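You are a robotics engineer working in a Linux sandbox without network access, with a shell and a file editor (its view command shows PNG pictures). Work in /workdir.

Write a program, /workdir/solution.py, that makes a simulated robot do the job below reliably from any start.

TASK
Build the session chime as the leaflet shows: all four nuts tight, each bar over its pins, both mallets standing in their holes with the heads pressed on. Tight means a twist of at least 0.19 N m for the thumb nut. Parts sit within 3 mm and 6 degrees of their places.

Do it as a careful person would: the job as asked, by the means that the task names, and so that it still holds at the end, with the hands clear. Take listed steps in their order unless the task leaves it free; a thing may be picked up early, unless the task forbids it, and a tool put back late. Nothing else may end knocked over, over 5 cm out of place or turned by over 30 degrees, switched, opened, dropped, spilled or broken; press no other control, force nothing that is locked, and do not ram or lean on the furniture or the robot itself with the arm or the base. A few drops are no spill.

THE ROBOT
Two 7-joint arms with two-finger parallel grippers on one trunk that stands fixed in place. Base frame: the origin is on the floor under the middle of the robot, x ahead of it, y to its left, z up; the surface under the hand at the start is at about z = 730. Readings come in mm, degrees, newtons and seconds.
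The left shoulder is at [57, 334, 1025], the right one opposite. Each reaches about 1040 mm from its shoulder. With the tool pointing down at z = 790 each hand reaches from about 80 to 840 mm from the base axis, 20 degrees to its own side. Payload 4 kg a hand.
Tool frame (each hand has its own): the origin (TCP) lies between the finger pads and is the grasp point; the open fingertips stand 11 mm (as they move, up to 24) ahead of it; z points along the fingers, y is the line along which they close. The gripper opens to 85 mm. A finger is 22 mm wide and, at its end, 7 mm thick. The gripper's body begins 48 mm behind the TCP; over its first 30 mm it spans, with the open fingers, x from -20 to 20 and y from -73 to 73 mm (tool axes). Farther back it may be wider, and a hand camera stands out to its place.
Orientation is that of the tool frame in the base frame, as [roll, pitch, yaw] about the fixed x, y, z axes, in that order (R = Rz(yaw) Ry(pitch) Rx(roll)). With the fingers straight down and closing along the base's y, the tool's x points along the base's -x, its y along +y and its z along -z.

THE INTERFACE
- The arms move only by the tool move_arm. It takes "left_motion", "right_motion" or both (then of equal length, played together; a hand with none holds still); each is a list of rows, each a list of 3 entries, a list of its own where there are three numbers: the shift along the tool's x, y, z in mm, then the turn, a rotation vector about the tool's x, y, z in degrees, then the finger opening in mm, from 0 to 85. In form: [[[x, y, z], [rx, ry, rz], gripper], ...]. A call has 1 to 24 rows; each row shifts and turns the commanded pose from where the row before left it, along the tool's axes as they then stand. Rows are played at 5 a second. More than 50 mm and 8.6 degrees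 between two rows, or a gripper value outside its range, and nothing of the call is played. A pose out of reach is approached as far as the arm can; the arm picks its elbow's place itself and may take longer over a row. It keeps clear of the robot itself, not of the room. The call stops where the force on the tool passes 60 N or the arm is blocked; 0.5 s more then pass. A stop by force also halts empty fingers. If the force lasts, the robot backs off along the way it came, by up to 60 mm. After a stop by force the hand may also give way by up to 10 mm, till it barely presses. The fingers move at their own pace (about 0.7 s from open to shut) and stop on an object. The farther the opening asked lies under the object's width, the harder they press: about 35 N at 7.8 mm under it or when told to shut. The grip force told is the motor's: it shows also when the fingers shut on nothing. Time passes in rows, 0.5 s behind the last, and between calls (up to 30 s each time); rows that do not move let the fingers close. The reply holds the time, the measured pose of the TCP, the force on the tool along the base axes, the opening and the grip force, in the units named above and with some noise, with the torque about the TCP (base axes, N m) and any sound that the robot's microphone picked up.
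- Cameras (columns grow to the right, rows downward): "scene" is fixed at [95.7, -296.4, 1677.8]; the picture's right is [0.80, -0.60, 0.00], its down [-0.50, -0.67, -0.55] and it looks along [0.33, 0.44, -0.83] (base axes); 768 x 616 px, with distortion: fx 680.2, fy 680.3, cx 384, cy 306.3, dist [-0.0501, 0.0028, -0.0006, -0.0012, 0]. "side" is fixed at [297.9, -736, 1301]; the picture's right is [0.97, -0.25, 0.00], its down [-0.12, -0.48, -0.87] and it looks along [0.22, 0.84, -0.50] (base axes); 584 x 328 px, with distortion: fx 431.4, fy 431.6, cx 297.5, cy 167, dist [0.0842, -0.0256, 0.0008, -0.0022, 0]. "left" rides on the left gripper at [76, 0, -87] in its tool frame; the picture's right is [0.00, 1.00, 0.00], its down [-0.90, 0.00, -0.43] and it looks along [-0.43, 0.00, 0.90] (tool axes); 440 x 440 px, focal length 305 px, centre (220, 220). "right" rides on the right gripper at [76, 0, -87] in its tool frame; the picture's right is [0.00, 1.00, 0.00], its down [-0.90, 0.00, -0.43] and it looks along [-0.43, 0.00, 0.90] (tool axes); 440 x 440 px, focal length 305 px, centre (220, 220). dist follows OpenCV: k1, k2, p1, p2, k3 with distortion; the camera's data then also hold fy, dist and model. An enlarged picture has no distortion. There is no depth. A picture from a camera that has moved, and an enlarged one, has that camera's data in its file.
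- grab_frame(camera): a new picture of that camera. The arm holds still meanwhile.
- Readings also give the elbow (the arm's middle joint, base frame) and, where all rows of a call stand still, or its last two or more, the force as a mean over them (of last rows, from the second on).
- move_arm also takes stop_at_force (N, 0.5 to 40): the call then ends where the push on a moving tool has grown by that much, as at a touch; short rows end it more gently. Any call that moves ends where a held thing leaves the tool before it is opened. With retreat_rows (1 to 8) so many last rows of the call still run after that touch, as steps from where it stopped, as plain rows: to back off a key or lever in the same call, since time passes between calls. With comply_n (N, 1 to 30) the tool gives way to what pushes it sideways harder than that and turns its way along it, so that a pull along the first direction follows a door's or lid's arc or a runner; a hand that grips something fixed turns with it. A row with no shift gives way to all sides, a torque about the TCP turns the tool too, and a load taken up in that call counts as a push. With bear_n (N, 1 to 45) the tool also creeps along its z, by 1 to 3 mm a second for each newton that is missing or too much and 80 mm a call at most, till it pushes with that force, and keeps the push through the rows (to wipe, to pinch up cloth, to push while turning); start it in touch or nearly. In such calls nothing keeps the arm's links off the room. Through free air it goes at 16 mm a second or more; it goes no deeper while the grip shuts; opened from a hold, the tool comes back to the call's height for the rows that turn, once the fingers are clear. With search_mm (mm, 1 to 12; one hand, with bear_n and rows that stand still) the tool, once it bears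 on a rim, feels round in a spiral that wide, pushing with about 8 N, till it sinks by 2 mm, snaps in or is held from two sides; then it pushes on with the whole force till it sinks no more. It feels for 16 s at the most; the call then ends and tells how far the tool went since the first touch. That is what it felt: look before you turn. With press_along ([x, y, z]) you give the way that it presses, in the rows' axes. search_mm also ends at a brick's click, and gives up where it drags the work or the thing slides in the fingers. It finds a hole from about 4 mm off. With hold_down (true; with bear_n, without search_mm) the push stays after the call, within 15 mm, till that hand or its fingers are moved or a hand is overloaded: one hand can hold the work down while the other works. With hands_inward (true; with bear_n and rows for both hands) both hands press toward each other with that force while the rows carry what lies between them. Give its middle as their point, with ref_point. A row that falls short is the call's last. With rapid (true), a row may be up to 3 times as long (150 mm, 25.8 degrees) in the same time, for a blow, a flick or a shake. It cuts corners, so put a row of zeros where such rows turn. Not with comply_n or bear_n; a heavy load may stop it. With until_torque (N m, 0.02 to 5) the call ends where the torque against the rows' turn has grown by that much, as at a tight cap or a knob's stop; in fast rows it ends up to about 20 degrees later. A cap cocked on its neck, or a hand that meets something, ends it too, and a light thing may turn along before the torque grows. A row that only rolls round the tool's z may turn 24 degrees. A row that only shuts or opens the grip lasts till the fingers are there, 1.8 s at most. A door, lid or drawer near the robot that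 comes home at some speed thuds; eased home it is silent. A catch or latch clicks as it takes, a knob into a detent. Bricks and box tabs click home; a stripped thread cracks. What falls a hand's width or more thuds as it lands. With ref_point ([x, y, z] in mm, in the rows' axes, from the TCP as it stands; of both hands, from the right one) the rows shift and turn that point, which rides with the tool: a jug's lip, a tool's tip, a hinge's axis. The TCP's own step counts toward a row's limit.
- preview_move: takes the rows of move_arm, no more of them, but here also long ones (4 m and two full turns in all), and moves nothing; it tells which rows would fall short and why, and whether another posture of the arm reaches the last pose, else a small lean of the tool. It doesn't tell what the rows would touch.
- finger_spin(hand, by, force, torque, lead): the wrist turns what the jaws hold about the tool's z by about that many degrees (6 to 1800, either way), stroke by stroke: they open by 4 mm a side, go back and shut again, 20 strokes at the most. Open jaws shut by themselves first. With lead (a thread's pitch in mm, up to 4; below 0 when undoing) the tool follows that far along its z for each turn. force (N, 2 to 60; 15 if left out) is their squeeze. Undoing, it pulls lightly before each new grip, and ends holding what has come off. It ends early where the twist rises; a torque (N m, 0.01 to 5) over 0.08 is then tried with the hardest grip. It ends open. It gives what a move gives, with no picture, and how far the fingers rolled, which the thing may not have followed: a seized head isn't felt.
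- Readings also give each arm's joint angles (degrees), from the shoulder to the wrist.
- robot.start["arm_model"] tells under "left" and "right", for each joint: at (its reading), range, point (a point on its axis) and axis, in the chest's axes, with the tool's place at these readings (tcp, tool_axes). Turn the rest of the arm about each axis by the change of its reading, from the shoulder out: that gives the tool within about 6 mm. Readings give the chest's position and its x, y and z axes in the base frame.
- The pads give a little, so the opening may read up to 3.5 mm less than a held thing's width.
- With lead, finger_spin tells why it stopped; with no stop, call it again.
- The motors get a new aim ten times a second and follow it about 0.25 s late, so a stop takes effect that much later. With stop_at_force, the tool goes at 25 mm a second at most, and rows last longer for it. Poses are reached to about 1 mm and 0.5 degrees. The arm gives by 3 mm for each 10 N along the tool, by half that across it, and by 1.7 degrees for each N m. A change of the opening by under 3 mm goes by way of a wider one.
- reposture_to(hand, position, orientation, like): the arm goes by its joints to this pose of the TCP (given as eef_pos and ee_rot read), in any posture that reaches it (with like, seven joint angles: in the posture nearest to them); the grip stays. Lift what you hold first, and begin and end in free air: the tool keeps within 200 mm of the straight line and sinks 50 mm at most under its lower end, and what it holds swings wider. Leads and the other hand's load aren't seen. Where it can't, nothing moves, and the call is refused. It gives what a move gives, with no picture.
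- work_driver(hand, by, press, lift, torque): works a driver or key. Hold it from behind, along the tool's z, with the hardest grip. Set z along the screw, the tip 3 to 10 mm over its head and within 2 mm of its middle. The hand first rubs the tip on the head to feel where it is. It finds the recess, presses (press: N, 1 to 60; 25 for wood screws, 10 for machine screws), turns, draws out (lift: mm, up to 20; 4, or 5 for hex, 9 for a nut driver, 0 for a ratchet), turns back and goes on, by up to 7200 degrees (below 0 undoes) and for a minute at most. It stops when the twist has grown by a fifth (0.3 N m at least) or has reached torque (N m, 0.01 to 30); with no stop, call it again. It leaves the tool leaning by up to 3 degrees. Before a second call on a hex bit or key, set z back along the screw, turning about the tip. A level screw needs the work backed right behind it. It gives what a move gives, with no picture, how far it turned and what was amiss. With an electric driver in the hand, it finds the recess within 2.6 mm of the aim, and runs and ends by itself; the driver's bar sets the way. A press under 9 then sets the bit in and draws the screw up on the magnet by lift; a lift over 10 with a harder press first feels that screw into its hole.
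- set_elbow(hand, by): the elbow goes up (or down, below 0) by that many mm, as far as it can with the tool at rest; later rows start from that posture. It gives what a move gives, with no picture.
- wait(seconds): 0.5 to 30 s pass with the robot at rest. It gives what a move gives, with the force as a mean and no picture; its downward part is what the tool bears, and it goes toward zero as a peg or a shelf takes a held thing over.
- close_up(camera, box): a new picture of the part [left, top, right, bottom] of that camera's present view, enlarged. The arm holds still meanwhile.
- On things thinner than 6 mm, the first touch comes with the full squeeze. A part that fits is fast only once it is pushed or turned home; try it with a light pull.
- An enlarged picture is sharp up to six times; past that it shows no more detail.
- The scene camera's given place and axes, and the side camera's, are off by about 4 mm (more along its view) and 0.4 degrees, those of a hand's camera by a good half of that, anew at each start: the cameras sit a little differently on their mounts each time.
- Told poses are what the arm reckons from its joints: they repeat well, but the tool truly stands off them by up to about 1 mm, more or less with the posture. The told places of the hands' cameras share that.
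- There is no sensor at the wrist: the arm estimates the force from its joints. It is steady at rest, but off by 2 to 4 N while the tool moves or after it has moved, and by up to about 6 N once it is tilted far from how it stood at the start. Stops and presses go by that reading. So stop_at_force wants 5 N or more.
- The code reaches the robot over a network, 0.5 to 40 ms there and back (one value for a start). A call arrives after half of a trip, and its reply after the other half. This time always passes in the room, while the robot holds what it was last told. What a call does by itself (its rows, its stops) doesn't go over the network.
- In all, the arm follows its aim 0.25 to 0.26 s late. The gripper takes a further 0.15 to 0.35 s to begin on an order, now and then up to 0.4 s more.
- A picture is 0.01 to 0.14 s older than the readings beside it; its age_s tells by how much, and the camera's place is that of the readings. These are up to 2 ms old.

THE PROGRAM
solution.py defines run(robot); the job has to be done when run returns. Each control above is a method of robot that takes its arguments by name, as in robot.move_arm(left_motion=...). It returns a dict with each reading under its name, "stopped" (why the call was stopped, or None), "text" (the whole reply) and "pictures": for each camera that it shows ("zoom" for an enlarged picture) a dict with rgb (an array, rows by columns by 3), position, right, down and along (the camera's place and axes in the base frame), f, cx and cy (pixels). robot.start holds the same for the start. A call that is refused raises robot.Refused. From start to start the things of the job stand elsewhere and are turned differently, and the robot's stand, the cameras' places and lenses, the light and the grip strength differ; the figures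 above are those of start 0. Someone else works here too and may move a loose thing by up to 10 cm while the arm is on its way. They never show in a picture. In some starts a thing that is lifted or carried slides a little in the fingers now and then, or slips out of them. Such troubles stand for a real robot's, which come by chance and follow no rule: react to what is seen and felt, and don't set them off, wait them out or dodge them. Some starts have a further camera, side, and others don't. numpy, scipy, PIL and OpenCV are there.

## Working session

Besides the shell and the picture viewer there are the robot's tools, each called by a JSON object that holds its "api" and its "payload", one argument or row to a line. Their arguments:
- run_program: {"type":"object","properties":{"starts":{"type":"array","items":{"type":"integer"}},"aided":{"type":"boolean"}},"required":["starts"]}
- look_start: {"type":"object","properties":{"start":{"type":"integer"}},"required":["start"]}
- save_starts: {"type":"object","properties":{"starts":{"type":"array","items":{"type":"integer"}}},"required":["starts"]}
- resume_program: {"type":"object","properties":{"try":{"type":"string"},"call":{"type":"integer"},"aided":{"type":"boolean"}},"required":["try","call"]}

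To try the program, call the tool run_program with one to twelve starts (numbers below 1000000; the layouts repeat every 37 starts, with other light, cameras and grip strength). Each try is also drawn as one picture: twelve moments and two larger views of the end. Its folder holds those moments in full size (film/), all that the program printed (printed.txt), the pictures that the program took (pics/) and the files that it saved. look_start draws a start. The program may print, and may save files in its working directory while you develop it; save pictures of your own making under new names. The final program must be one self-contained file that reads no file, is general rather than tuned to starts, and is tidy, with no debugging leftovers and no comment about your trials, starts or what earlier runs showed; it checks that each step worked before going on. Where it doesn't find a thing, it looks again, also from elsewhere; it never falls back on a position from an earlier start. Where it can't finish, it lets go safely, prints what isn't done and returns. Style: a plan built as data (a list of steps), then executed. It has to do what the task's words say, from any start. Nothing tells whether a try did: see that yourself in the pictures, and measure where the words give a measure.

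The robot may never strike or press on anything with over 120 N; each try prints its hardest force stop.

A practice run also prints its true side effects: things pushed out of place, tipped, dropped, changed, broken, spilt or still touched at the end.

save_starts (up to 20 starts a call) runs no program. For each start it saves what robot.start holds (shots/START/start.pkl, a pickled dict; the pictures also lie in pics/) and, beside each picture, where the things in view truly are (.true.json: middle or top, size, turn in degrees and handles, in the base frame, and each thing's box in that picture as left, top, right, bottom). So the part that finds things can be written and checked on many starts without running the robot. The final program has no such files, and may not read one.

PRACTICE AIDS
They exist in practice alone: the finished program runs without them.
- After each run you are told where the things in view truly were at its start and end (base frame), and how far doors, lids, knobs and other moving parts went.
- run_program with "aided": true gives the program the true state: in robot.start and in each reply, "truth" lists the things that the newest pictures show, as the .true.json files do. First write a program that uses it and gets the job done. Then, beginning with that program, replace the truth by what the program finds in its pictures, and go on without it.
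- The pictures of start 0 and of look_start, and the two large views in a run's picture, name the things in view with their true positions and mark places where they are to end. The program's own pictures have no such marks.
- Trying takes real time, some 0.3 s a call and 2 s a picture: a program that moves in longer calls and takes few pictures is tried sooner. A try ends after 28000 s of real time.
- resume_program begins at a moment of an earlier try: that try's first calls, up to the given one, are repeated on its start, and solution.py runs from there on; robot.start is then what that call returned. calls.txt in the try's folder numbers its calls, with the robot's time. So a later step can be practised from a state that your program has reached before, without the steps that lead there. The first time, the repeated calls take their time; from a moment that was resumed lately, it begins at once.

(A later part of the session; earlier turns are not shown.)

```bash
cd /workdir; cat /tmp/a.txt; wc -l src/*.py; ls
```

```text
3 pink bar [1002.  411.  733.] yaw 68
    pull left tilt 46 press [-62.  -6.] -> [937. 406. 733.] yaw 68 5s
    pull left tilt 34 press [-26.  22.] -> [910. 428. 733.] yaw 68 7s
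    ['l c4 t40', 'set t34 left 6 m16']
c0 pink bar [945. 402. 733.] yaw 124
    pull left tilt 40 hook [-28. -20.] -> [931. 392. 733.] yaw 142 7s
    ['l c-43 t28', 'place t28 m16']
7 pink bar [868. 179. 733.] yaw 174
    pull left tilt 34 press [-62.  11.] -> [804. 191. 733.] yaw 174 5s
    ['l c-60 t28', 'place t28 m16']
8 pink bar [842. 375. 733.] yaw 62
    pull left tilt 17 press [-64.  -3.] -> [778. 372. 733.] yaw 62 5s
    ['l c-75 t13', 'place t13 m16']
   423 src/a_core.py
   313 src/b_vision.py
   252 src/c_parts.py
   316 src/d_find.py
    34 src/dev.py
   289 src/e_plan.py
   780 src/f_job.py
    24 src/x_collect.py
    47 src/x_drop.py
    29 src/x_fast.py
    11 src/x_hand.py
     1 src/x_none.py
    14 src/x_pink.py
    63 src/x_right.py
   123 src/x_try.py
  2719 total
__pycache__
ba.py
bc.py
cal.pkl
cx.py
cy.py
dg.py
dr.py
dv.py
ed.py
ev.py
exp0.py
lg
m2.py
mk
mon.txt
mont.py
pics
pk.py
runs
shots
solution.py
src
src_v1
src_v2
src_v3
src_v4
src_v5
src_v6
start0
t1.py
t10.py
t11.py
t12.py
t13.py
t14.py
t15.py
t16.py
t17.py
t18.py
t19.py
t2.py
t20.py
t21.py
t22.py
t23.py
t24.py
t25.py
t26.py
t27.py
t28.py
t29.py
t3.py
t30.py
t31.py
t32.py
t33.py
t34.py
t35.py
t36.py
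t37.py
t38.py
t39.py
t4.py
t40.py
t41.py
t42.py
t43.py
t44.py
t45.py
t46.py
t47.py
t48.py
t5.py
t50.py
t51.py
t52.py
t53.py
t54.py
t55.py
t56.py
t57.py
t58.py
t59.py
t6.py
t60.py
t61.py
t62.py
t63.py
t64.py
t65.py
t7.py
t8.py
t9.py
topv.py
tr.py
v
```

```bash
cd /workdir; wc -c src/[a-f]_*.py; cat src/x_fast.py src/x_drop.py src/dev.py; (timeout 900 python3 t51.py stick 12 1 > /tmp/t51s.txt 2>&1 &) ; (timeout 900 python3 t63.py 3 > /tmp/t63.txt 2>&1 &)
```

```text
 17392 src/a_core.py
 15234 src/b_vision.py
 12307 src/c_parts.py
 17471 src/d_find.py
 16360 src/e_plan.py
 39979 src/f_job.py
118743 total

_full = Builder.tighten
_DONE=[0]
def _short(self, arm):
    if not _DONE[0]:
        _DONE[0]=1
        _full(self, arm)
        return
    arm.call("finger_spin", by=120, force=20, torque=NUT_TORQUE, lead=NUT_PITCH)
    arm.opening = arm.width
Builder.tighten = _short
_seated=Builder.seated
def _s(self,title,views):
    kind,seat=self.fitted[title]
    if kind is NUT and title[-1]!='1' and seat[2,3]<28: self.fitted[title]=kind,shifted(seat,5.7*UP)
    return _seated(self,title,views)
Builder.seated=_s
TRIES=6
def run(robot):
    robot = Counted(robot)
    builder = Builder(robot)
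    builder.get_ready()
    for step in make_plan(builder.box.pose):
        if not builder.carry_out(step):
            note("not done:", step.title)
            builder.missing = []
            if step.kind in (RAIL,) or builder.load: break
    builder.withdraw()
    finish(builder)

import random
def _short(self, arm):
    arm.call("finger_spin", by=120, force=20, torque=NUT_TORQUE, lead=NUT_PITCH)
Builder.tighten = _short
_seated=Builder.seated
def _s(self,title,views):
    kind,seat=self.fitted[title]
    if kind is NUT and seat[2,3]<28: self.fitted[title]=kind,shifted(seat,5.7*UP)
    return _seated(self,title,views)
Builder.seated=_s
TRIES=10
PEND=[None]
_come=Arm.come_to
def _c(self,poses):
    if PEND[0] is not None and PEND[0][0].load and len(poses)>8:
        b,fr=PEND[0]; PEND[0]=None
        k=int(fr*(len(poses)-2))+1
        if k>20: self.play(poses[:k-8]); poses=poses[k-8:]; k=8
        rows=self.rows(poses[:k+3])
        for r in rows[k-1:]: r[2]=self.width+14
        self.send("move_arm",**{f"{self.name}_motion":rows}); self.aim=self.pose.copy(); self.grip(0)
        log("DROP",b.load.kind.name,show(inv(b.box.pose)@b.load.pose)[0])
        raise Trouble("dropped")
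    _come(self,poses)
Arm.come_to=_c
def note(*a): log('NOTE',*a)
P={"rail":0.35,"nut":0.4,"stick":0.8,"head":0.6}
def run(robot):
    robot = Counted(robot)
    b = Builder(robot)
    rnd=random.Random(int(b.arms[0].position.sum()*10)+SEED)
    b.get_ready(); out=[]
    for step in make_plan(b.box.pose):
        drop=rnd.random()<P.get(step.kind.name,0.3); fr=rnd.random()
        PEND[0]=(b,fr) if drop else None
        log("STEP",step.title)
        if not b.carry_out(step):
            out.append(step.title); log("FAILED",step.title)
            b.missing = []
            try: b.put_back()
            except Trouble as e: log("NOTE",e)
            if step.kind in (RAIL,) or b.load: break
    print(out)
    b.withdraw()
    finish(b)
SEED=3


import pickle, time as _time
_LOG=open('log.txt','w'); _T0=_time.time(); _N=[0]; _EL=[0,0]
def log(*a):
    print(*a,file=_LOG,flush=True)
def note(*a):
    log('NOTE',*a); print(f'#{_N[0]}',' '.join(map(str,a))[:90])
def show(T): return np.round(T[:3,3],1).tolist(),np.round(rotvec(T[:3,:3]),1).tolist()
def trace_way(goals,margin): log('  way',*((len(goals),'z %.0f margin %.0f'%(goals[0][2,3],margin)) if goals else ['NONE']))
def extra(t): return [l for l in t.split('\n') if not l.startswith(('time_s','left_','right_','chest','right joints','left joints'))]
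def trace(arm,what):
    y,t=yaw_and_tilt(arm.pose[:3,:3]); _EL[0]=max(_EL[0],arm.elbow[1]); _EL[1]=min(_EL[1],arm.elbow[1])
    heard=extra(arm.text) if not arm.stopped else [l for l in arm.text.split('\n') if l.startswith('heard')]
    log(f'  #{_N[0]} {arm.name[0]}',np.round(arm.position,1).tolist(),'yaw %.1f tilt %.1f'%(y,np.linalg.norm(t)),'F',arm.force.tolist(),'w',arm.width,'el',np.round(arm.elbow).astype(int).tolist(),'j',np.round(arm.joints).astype(int).tolist(),'tw %.0f'%arm.twist(arm.pose),what or '',(arm.stopped or '')[:90],*heard)
class Counted:
    def __init__(s,r):
        s._r=r; s.start=r.start; s.Refused=r.Refused
        if 'truth' in r.start: pickle.dump(r.start['truth'],open('truth.pkl','wb'))
    def __getattr__(s,n):
        f=getattr(s._r,n)
        def g(**k):
            _N[0]+=1
            r=f(**k); s.last=r
            return r
        return g
def dump(view,tag,extra=None):
    pickle.dump(dict(pic=view.picture,tool=view.tool,width=view.opening,hand=view.arm.name,mount=view.arm.told_mount,err=view.arm.mount_error,extra=extra),open(f'v{_N[0]:04d}_{tag}.pkl','wb'))
def finish(b):
    print('fitted',len(b.fitted),'real %.0f s'%(_time.time()-_T0),'cpu %.0f'%_time.process_time(),'elbows %.0f %.0f'%tuple(_EL),'rss',__import__('resource').getrusage(0).ru_maxrss//1000)
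def dump_state(b):
    pickle.dump(dict(box=b.box.pose,loose=[(p.kind.name,p.pose) for p in b.loose],fixtures=np.vstack([b.leaflet,b.fixtures]),clutter=b.clutter,bare=b.bare[::7].astype('f4')),open('state.pkl','wb'))
def dump_locate(views,kind,place,hidden):
    pickle.dump(dict(n=len(views),kind=kind.name,place=place,hidden=hidden),open(f'l{_N[0]:04d}.pkl','wb'))
```

```bash
cd /workdir; sed -n 1,400p src/f_job.py
```

```text
# ---------------------------------------------------------------- the plan

# seat: the part's pose in the box's frame. entry: how far above it the part meets its pins or hole.
# hover: the height from which the hand camera sees both the part and its place.
Step = namedtuple("Step", "title kind seat entry hover")


def make_plan(box):
    """The leaflet's steps in their order."""
    def between(a, b, height):
        return flat(*(vec(*a) + b) / 2, height, heading(vec(*b) - a))

    def from_the_left(points):
        return sorted(points, key=lambda point: -apply(box, (*point, 0))[1])

    rails = [between(*STUDS[i:i + 2], RAIL_HEIGHT) for i in (0, 2)]
    pins = [[apply(rail, (PIN_PITCH * i, 0, 0))[:2] for rail in rails] for i in range(-3, 4)]
    holes, stick_top = from_the_left(MALLET_HOLES), STICK_LENGTH - HOLE_DEPTH
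    return ([Step(f"rail {i + 1}", RAIL, seat, STUD_HEIGHT, 28) for i, seat in enumerate(rails)]
            + [Step(f"thumb nut {i + 1}", NUT, flat(*stud, RAIL_HEIGHT + NUT_HEIGHT), STUD_HEIGHT - RAIL_HEIGHT, 33)
               for i, stud in enumerate(from_the_left(STUDS))]
            + [Step(bar.name, bar, between(*pair, RAIL_HEIGHT + FELT + BAR_HEIGHT), PIN_HEIGHT - FELT, 26)
               for bar, pair in zip(BARS, pins)]
            + [Step(f"mallet stick {i + 1}", STICK, flat(*hole, stick_top), HOLE_DEPTH, 44)
               for i, hole in enumerate(holes)]
            + [Step(f"mallet head {i + 1}", HEAD, flat(*hole, stick_top - TENON + HEAD_HEIGHT), TENON, 42)
               for i, hole in enumerate(holes)])


# ---------------------------------------------------------------- the bench: what is where, and getting about

LANES = {"left": (380, 120), "right": (-360, -110)}


class Bench:
    def __init__(self, robot):
        self.arms = [Arm(robot, name) for name in ("left", "right")]
        self.views = [View(robot.start["pictures"][arm.name], arm) for arm in self.arms]
        for view in self.views:
            view.arm.table_tone = table_tone(view)
        self.box, self.box_fresh = None, False
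        self.loose, self.fitted, self.homes = [], {}, []
        self.leaflet = self.fixtures = self.clutter = NOTHING
        self.bare = self.load = None
        self.ghosts, self.failed_searches = [], 0

    def things(self):
        fitted = [Part(kind, self.box.pose @ pose) for kind, pose in self.fitted.values()]
        return [self.box] + fitted + self.loose if self.box else []

    def solids(self, without=None):
        return np.vstack([self.leaflet, self.fixtures] + [thing.solid for thing in self.things() if thing is not without])

    def known(self):
        return Things(self.solids(), np.vstack([NOTHING] + [thing.solid for thing in self.things()[1:]]))

    def other(self, arm):
        return self.arms[arm is self.arms[0]]

    def obstacles(self, arm, without=None):
        return np.vstack([self.solids(without), self.clutter, WALLS, posed(self.other(arm).rest, hand_solid(85))])

    def park(self, arm):
        if not arm.resting():
            self.move(arm, arm.ready)
            arm.go(arm.rest)

    def travel(self, arm, goal, opening=None):
        """Takes the hand to the goal, with the other one out of the way."""
        self.park(self.other(arm))
        if arm.resting():
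            arm.go(arm.ready)
        self.move(arm, goal, opening)

    def move(self, arm, goal, opening=None):
        load = self.load if self.load and self.load.arm is arm else None
        carried, step = (posed(load.held, load.kind.solid), 30) if load else (NOTHING, ROW_SHIFT)
        widest = max(arm.width, opening or 0)
        shapes = [np.vstack([hand_solid(round(width)), carried]) for width in (arm.width, widest)]
        goals, margin = safe_way(arm, goal, *shapes, np.vstack([self.obstacles(arm), TABLE_TOP]))
        trace_way(goals, margin)
        if margin < 0:
            arm.setbacks.append(goal)
            raise NoWay("there is no free way for the hand")
        arm.raise_elbow()
        if widest > arm.width + 5 and arm.position[2] < TABLE + 200:
            arm.go(goals.pop(0))
        arm.go(*goals, opening=opening, step=step)
        arm.raise_elbow()

    def can_look_from(self, arm, tool):
        return arm.reaches(tool, 8) and gap(posed(tool, hand_solid(85)), self.obstacles(arm)) > 25

    def look_round(self, arm, point, distance, twists, points=None, opening=85):
        """Pictures of the point from several sides, enlarged round the points if any are given."""
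        azimuth, views = arm.azimuth(point), []
        for twist in twists:
            tools = (aimed(arm, point, distance + more, azimuth + twist, lean(azimuth, tilt))
                     for tilt, more in itertools.product((0, 10, -10, 20, -20, 30, 40, 50), (0, 60, 120)))
            views += self.look_from(arm, tools, points, opening)
        return views

    def look_along(self, arm, part, points):
        """A picture that faces one end of a round part as squarely as can be."""
        azimuth = arm.azimuth(part.middle)
        tools = [aimed(arm, part.middle, 230, azimuth + twist, lean(azimuth + toward, tilt))
                 for twist, toward, tilt in itertools.product(range(-120, 121, 30), range(0, 360, 30), (20, 35))]
        facing = lambda tool: abs(unit(arm.camera(tool)[:3, 3] - part.middle) @ part.pose[:3, 2])
        return self.look_from(arm, sorted(tools, key=facing, reverse=True), points)

    def look_from(self, arm, tools, points, opening=85):
        """A list with the picture from the first of the poses that the hand can get to, or an empty one."""
        for tool in itertools.islice((tool for tool in tools if self.can_look_from(arm, tool)), 3):
            with contextlib.suppress(NoWay):
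                self.travel(arm, tool, None if self.load else opening)
                view = arm.look(points)
                dump(view, "round")
                return [view]
        return []

    def nearest_arm(self, point):
        return min(self.arms, key=lambda arm: np.linalg.norm((point - arm.shoulder)[:2]))

    # Looking round

    def scan(self, shift=0.0):
        """Pictures of the whole table from high above it."""
        views = []
        for arm in self.arms:
            outer, inner = LANES[arm.name]
            for x, y, z, tilt in ((460, outer, 1120, 4), (620, outer, 1100, 32), (620, inner, 1100, 32),
                                  (460, inner, 1120, 4)):
                self.travel(arm, frame((x + shift / 2, y - shift * arm.side, z), tool_rotation(0, lean(0, tilt))), 85)
                views.append(arm.look())
                dump(views[-1], "survey")
        return views

    def box_views(self, arm, twists):
        return [view for end, turns in ((-150, twists), (150, twists[::-1]))
                for view in self.look_round(arm, apply(self.box.pose, (end, 0, 0)), 290, turns,
                                            apply(self.box.pose, corners((end - 45, end + 45), (-62, 62), (0,))), PAD_OPENING)]

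    def calibrate(self, arm):
        """Corrects the arm's camera by the box; returns the box's pose as that arm sees it."""
        views = self.box_views(arm, (-80, 80))
        pads = arm.look(apply(arm.pose, corners((11,), (-28, 28), (-15, 21))), 4)
        dump(pads, "fing")
        guesses = [self.box.pose @ flat(0, 0, 0, flip) for flip in (0, 180)]
        fits = [[fit([view], box_edges, guess, (10, 10, 0, 0, 0, 0), 1.5, (8, 8, 4, 0.3, 0.3, 1.5)) for view in views]
                for guess in guesses]
        flip = np.argmax([sum(share for _, share in way) for way in fits])
        good = [(view, pose) for view, (pose, share) in zip(views, fits[flip]) if share > 0.6]
        log("calibration", arm.name, [[round(float(fit[1]), 2) for fit in way] for way in fits])
        if len(good) < 2:
            raise Trouble("the box is not where it was seen")
        return fit_mount(arm, pads, good, guesses[flip])

    def survey(self, shift=0.0):
        """Finds the box, calibrates both hands on it and takes stock of the parts."""
        self.views += self.scan(shift)
        pose, share = find_box(self.views)
        if share < 0.25:
            raise Trouble("the box was not found")
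        self.box = Part(BOX, pose)
        self.take_stock()
        seen = {}
        for arm in self.arms[::-1]:
            seen[arm] = self.box.pose = self.calibrate(arm)
        along = sum(pose[:3, 0] for pose in seen.values())
        self.box.pose = flat(*np.mean([pose[:2, 3] for pose in seen.values()], 0), TABLE + BOX_HEIGHT, heading(along))
        for arm, pose in seen.items():
            arm.correct(pose[:3, 3] - self.box.pose[:3, 3])
            log("box", arm.name, show(pose), "bias", arm.bias.round(2))
        self.take_stock()
        if len(self.loose) < sum(KIT.values()):
            self.views += self.scan(shift + 70)
            self.take_stock()

    def take_stock(self):
        self.loose, chart = find_parts(self.views, WORK_AREA, KIT, self.box.solid)
        self.homes = [(part.kind, part.pose) for part in self.loose]
        self.leaflet, self.fixtures = find_leaflet(self.views, chart), supports(self.loose)
        self.clutter, self.bare = find_clutter(self.views, chart, self.solids())
        log("stock", len(self.loose), [(p.kind.name[:4], *p.pose[:3, 3].round().astype(int).tolist(), round(float(p.merit), 2)) for p in self.loose])
        dump_state(self)

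    def search(self, kind, point):
        """Looks for a part that is not where it was: round the point first, then all over the table.

        A search that fails makes the next one look from other places, and at more of what it glimpses.
        """
        point, variation = vec(*point[:2], TABLE), wrap(43 * self.failed_searches, 70)
        twists = vec(-105, 0, 105) + variation
        views = self.look_round(self.nearest_arm(point), point, 400, twists)
        near = (point[0] - 260, point[0] + 260, point[1] - 260, point[1] + 260)
        part, share = self.examine(self.suspects(views, near, kind, point), twists)
        if share < kind.sure + 0.12:
            farther = self.suspects(views + self.scan(2 * abs(variation)), WORK_AREA, kind, point)
            part, share = max((part, share), self.examine(farther, twists), key=lambda fit: fit[1])
        if share < kind.sure:
            self.failed_searches += 1
            raise Trouble(f"a {kind.name} was not found")
        self.loose.append(part)

    def suspects(self, views, area, kind, point):
        """What the pictures show that may be the lost part, the likeliest first."""
        if not views:
            return []
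        alike = [thing.solid for thing in self.things() if thing.kind is kind or {thing.kind, kind} == {NUT, HEAD}]
        ignored = np.vstack([self.leaflet[:1], self.fixtures if kind is RAIL else NOTHING] + alike)
        everything = np.vstack([ignored] + [thing.solid for thing in self.things()])
        things, places = self.known(), glimpses(views, area, kind, [ignored, everything])
        fits = [locate(near, kind, place, things) for place in places[:12 + 6 * min(self.failed_searches, 3)]
                if (near := views_of(views, place[:3, 3], 3))]
        # A part that slips out as it is lifted often falls back to where it was.
        fits += [trace_part(near, kind, pose, things) for home, pose in self.homes
                 if home is kind and (near := views_of(views, pose[:3, 3], 3))]
        if kind is STICK:
            # A standing stick hardly shows from above, so it is tried all round the point as well.
            places += [frame(point + shift) for shift in corners(*[range(-108, 109, 18)] * 2, (0,))]
        fits += standing(views, kind, places, things) if kind.round else []

        def doubt(fit):
            middle = fit[0].middle
            return math.dist(middle, point) / 2000 + 0.15 * sum(math.dist(middle, ghost) < 15 for ghost in self.ghosts) - fit[1]

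        chosen = []
        for part, share in sorted(fits, key=doubt):
            if share > 0.2: log("suspect %.2f" % share, part.middle.round(), "tilt %.0f" % angle_between(part.pose[:3, 2], UP))
            if share > 0.5 * kind.sure and all(math.dist(part.middle, other.middle) > 15 for other in chosen):
                chosen.append(part)
        return chosen

    def examine(self, suspects, twists):
        """Takes a close look at the first suspects; returns the best of them and the share of its edges found."""
        best = None, 0
        for suspect in suspects[:3]:
            kind = suspect.kind
            size = 14 + np.linalg.norm(kind.corners[0] * (1, 1, 0.75))
            spot = apply(suspect.pose, (0, 0, -kind.height * (0.75 if kind is STICK else 0.5)))
            arm, points = self.nearest_arm(spot), spot + size * corners((-0.8, 0.8), (-0.8, 0.8), (0,))
            near = self.look_round(arm, spot, 200 + size / 2, twists, points)
            if len(near) < 2:
                continue
            place = flat(*spot, heading(suspect.pose[:, 2 if kind.round else 0]))
            dump_locate(near, kind, place, self.solids())
            part, share = max(trace_part(near, kind, suspect.pose, self.known()), locate(near, kind, place, self.known()),
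                              key=lambda fit: fit[1])
            if kind in BARS:
                part.pose = face_up(near, part)
            if kind is HEAD and share > kind.sure:
                part.pose = bore_down(near + (self.look_along(arm, part, points) if 55 < part.tilt < 125 else []), part)
            log("LOCATE", kind.name, "%.2f" % share, show(part.pose), "middle", part.middle.round(1), "tilt %.0f" % angle_between(part.pose[:3, 2], UP))
            best = max(best, (part, share), key=lambda fit: fit[1])
            if share > kind.sure + 0.12:
                break
            self.ghosts.append(suspect.middle)
        return best

    # The box

    def chime_edges(self):
        """The model of the box with the parts that are fitted to it."""
        parts = [Part(BOX, np.eye(4))] + [Part(kind, pose) for kind, pose in self.fitted.values()]

        @functools.lru_cache(None)
        def edges(*eye):
            rows = []
            for part in parts:
                own = turned(part.kind.edges, part.pose)(vec(*eye))
                others = np.vstack([NOTHING] + [other.solid for other in parts[1:] if other is not part])
                if part.kind in (BOX, RAIL):
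                    rows.append(own[~shaded(own[:, :3], vec(*eye), others)])
            return np.vstack(rows)
        return lambda eye: edges(*np.round(eye / 5) * 5)

    def box_in(self, view, hidden):
        """The box's pose as this close picture shows it."""
        pose, share = fit([view], self.chime_edges(), self.box.pose, (4, 4, 0, 0, 0, 0), 1.0,
                          (1.0, 1.0, 0.25, 0, 0, 0.15), hidden)
        log("box check %.2f" % share, show(inv(self.box.pose) @ pose))
        if not self.box_fresh and (share < BOX.sure or math.dist(pose[:3, 3], self.box.pose[:3, 3]) > 1.8):
            raise BoxMoved("the box is not where it was")
        return pose if share > BOX.sure else self.box.pose

    def find_box_again(self, arm):
        views = self.look_round(arm, self.box.pose[:3, 3], 330, (-60, 60))
        model = self.chime_edges()
        hidden = np.vstack([NOTHING] + [posed(view.tool @ self.load.held, self.load.kind.solid) for view in views if self.load])
        guesses = [sweep(views, model, self.box.pose @ flat(x, y, 0, yaw), (36, 36, 0, 0, 0, 4), 4, hidden)
                   for x, y, yaw in corners((0, -70, 70), (0, -70, 70), (0, -9, 9, -18, 18))]
        pose, share = max((refine(views, model, guess, (5, 5, 0.25, 0, 0, 3), 5, hidden) for guess in guesses),
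                          key=lambda fit: fit[1])
        log("BOX AGAIN %.2f" % share, show(inv(self.box.pose) @ pose))
        if share > 0.4:
            self.box.pose = flat(*pose[:2, 3], TABLE + BOX_HEIGHT, heading(pose[:, 0]))
            self.box_fresh = True


# ---------------------------------------------------------------- the work

class Load:
    """A part in a hand, with its pose in the tool's frame and the pose from which it was taken."""

    def __init__(self, arm, kind, held, origin):
        self.arm, self.kind, self.held, self.origin = arm, kind, held, origin
        self.probes = PROBES[:6 if kind.round else None]

    @property
    def pose(self):
        return self.arm.pose @ self.held

    def in_hand(self):
        return self.kind.grip - 5 < self.arm.width < self.kind.grip + 7


NUT_TORQUE, LEAST_TORQUE, NUT_PITCH, NUT_TURN = 0.27, 0.23, 1.0, 2150.0
TRIES = 16
# Where a part does not go in at once, it is tried a little beside: along, across and turned.
PROBES = [(0, 0, 0), (0, 0, 0), (1.6, 0, 0), (-1.6, 0, 0), (0, 1.6, 0), (0, -1.6, 0), (0, 0, 0.6), (0, 0, -0.6)]


class Builder(Bench):
    def __init__(self, robot):
        super().__init__(robot)
        self.missing, self.last_seen, self.pulled_from = [], {}, []

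    def get_ready(self):
        """Surveys the table, from other places if need be; False if that does not succeed."""
        for shift in (0, 70, -60):
            try:
                for arm in self.arms:
                    if not shift:
                        arm.reposture(arm.ready)
                    arm.unwind()
                self.survey(shift)
                return True
            except Trouble as trouble:
                note(f"survey: {trouble}")
        return False

    def withdraw(self):
        """Puts back what is still held and takes both hands out of the way."""
        for action in [self.put_back] + [functools.partial(self.park, arm) for arm in self.arms]:
            for _ in range(3):
                try:
                    action()
                    break
                except Trouble as trouble:
                    note(f"withdrawing: {trouble}")
                    with contextlib.suppress(Trouble):
                        self.back_off()

    def back_off(self):
        """Draws a hand that stands among the things back along its axis, by feel."""
        for arm in self.arms:
            if arm.position[2] < TABLE + 260:
                arm.feel(-40 * arm.aim[:3, 2], step=4)

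    def carry_out(self, step):
        """Works at the step till its part is seen in its place; False if that does not come about."""
        trouble = None
        for _ in range(TRIES):
            try:
                if trouble:
                    trouble, last = None, trouble
                    self.recover(step, last)
                if step.title not in self.fitted:
                    if not self.load:
                        self.fetch(step)
                    if self.goal_for(self.load, step)[0] is None:
                        self.set_down(step)
                        continue
                    self.place(step)
                self.inspect(step)
                self.ghosts, self.failed_searches = [], 0
                return True
            except Trouble as new:
                note(f"{step.title}: {new}")
                trouble = new
        return False

    def recover(self, step, trouble):
        load = self.load
        if load and not load.in_hand():
            self.missing.append((load.kind.base, load.pose[:3, 3]))
            self.load = None
        if isinstance(trouble, NoWay):
            self.back_off()
        for arm in self.arms:
            arm.unwind()
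        if isinstance(trouble, BoxMoved):
            self.find_box_again(load.arm)
        elif self.load and load.kind is not STICK:
            self.set_down(step)

    def fetch(self, step):
        self.restock(step.kind)
```

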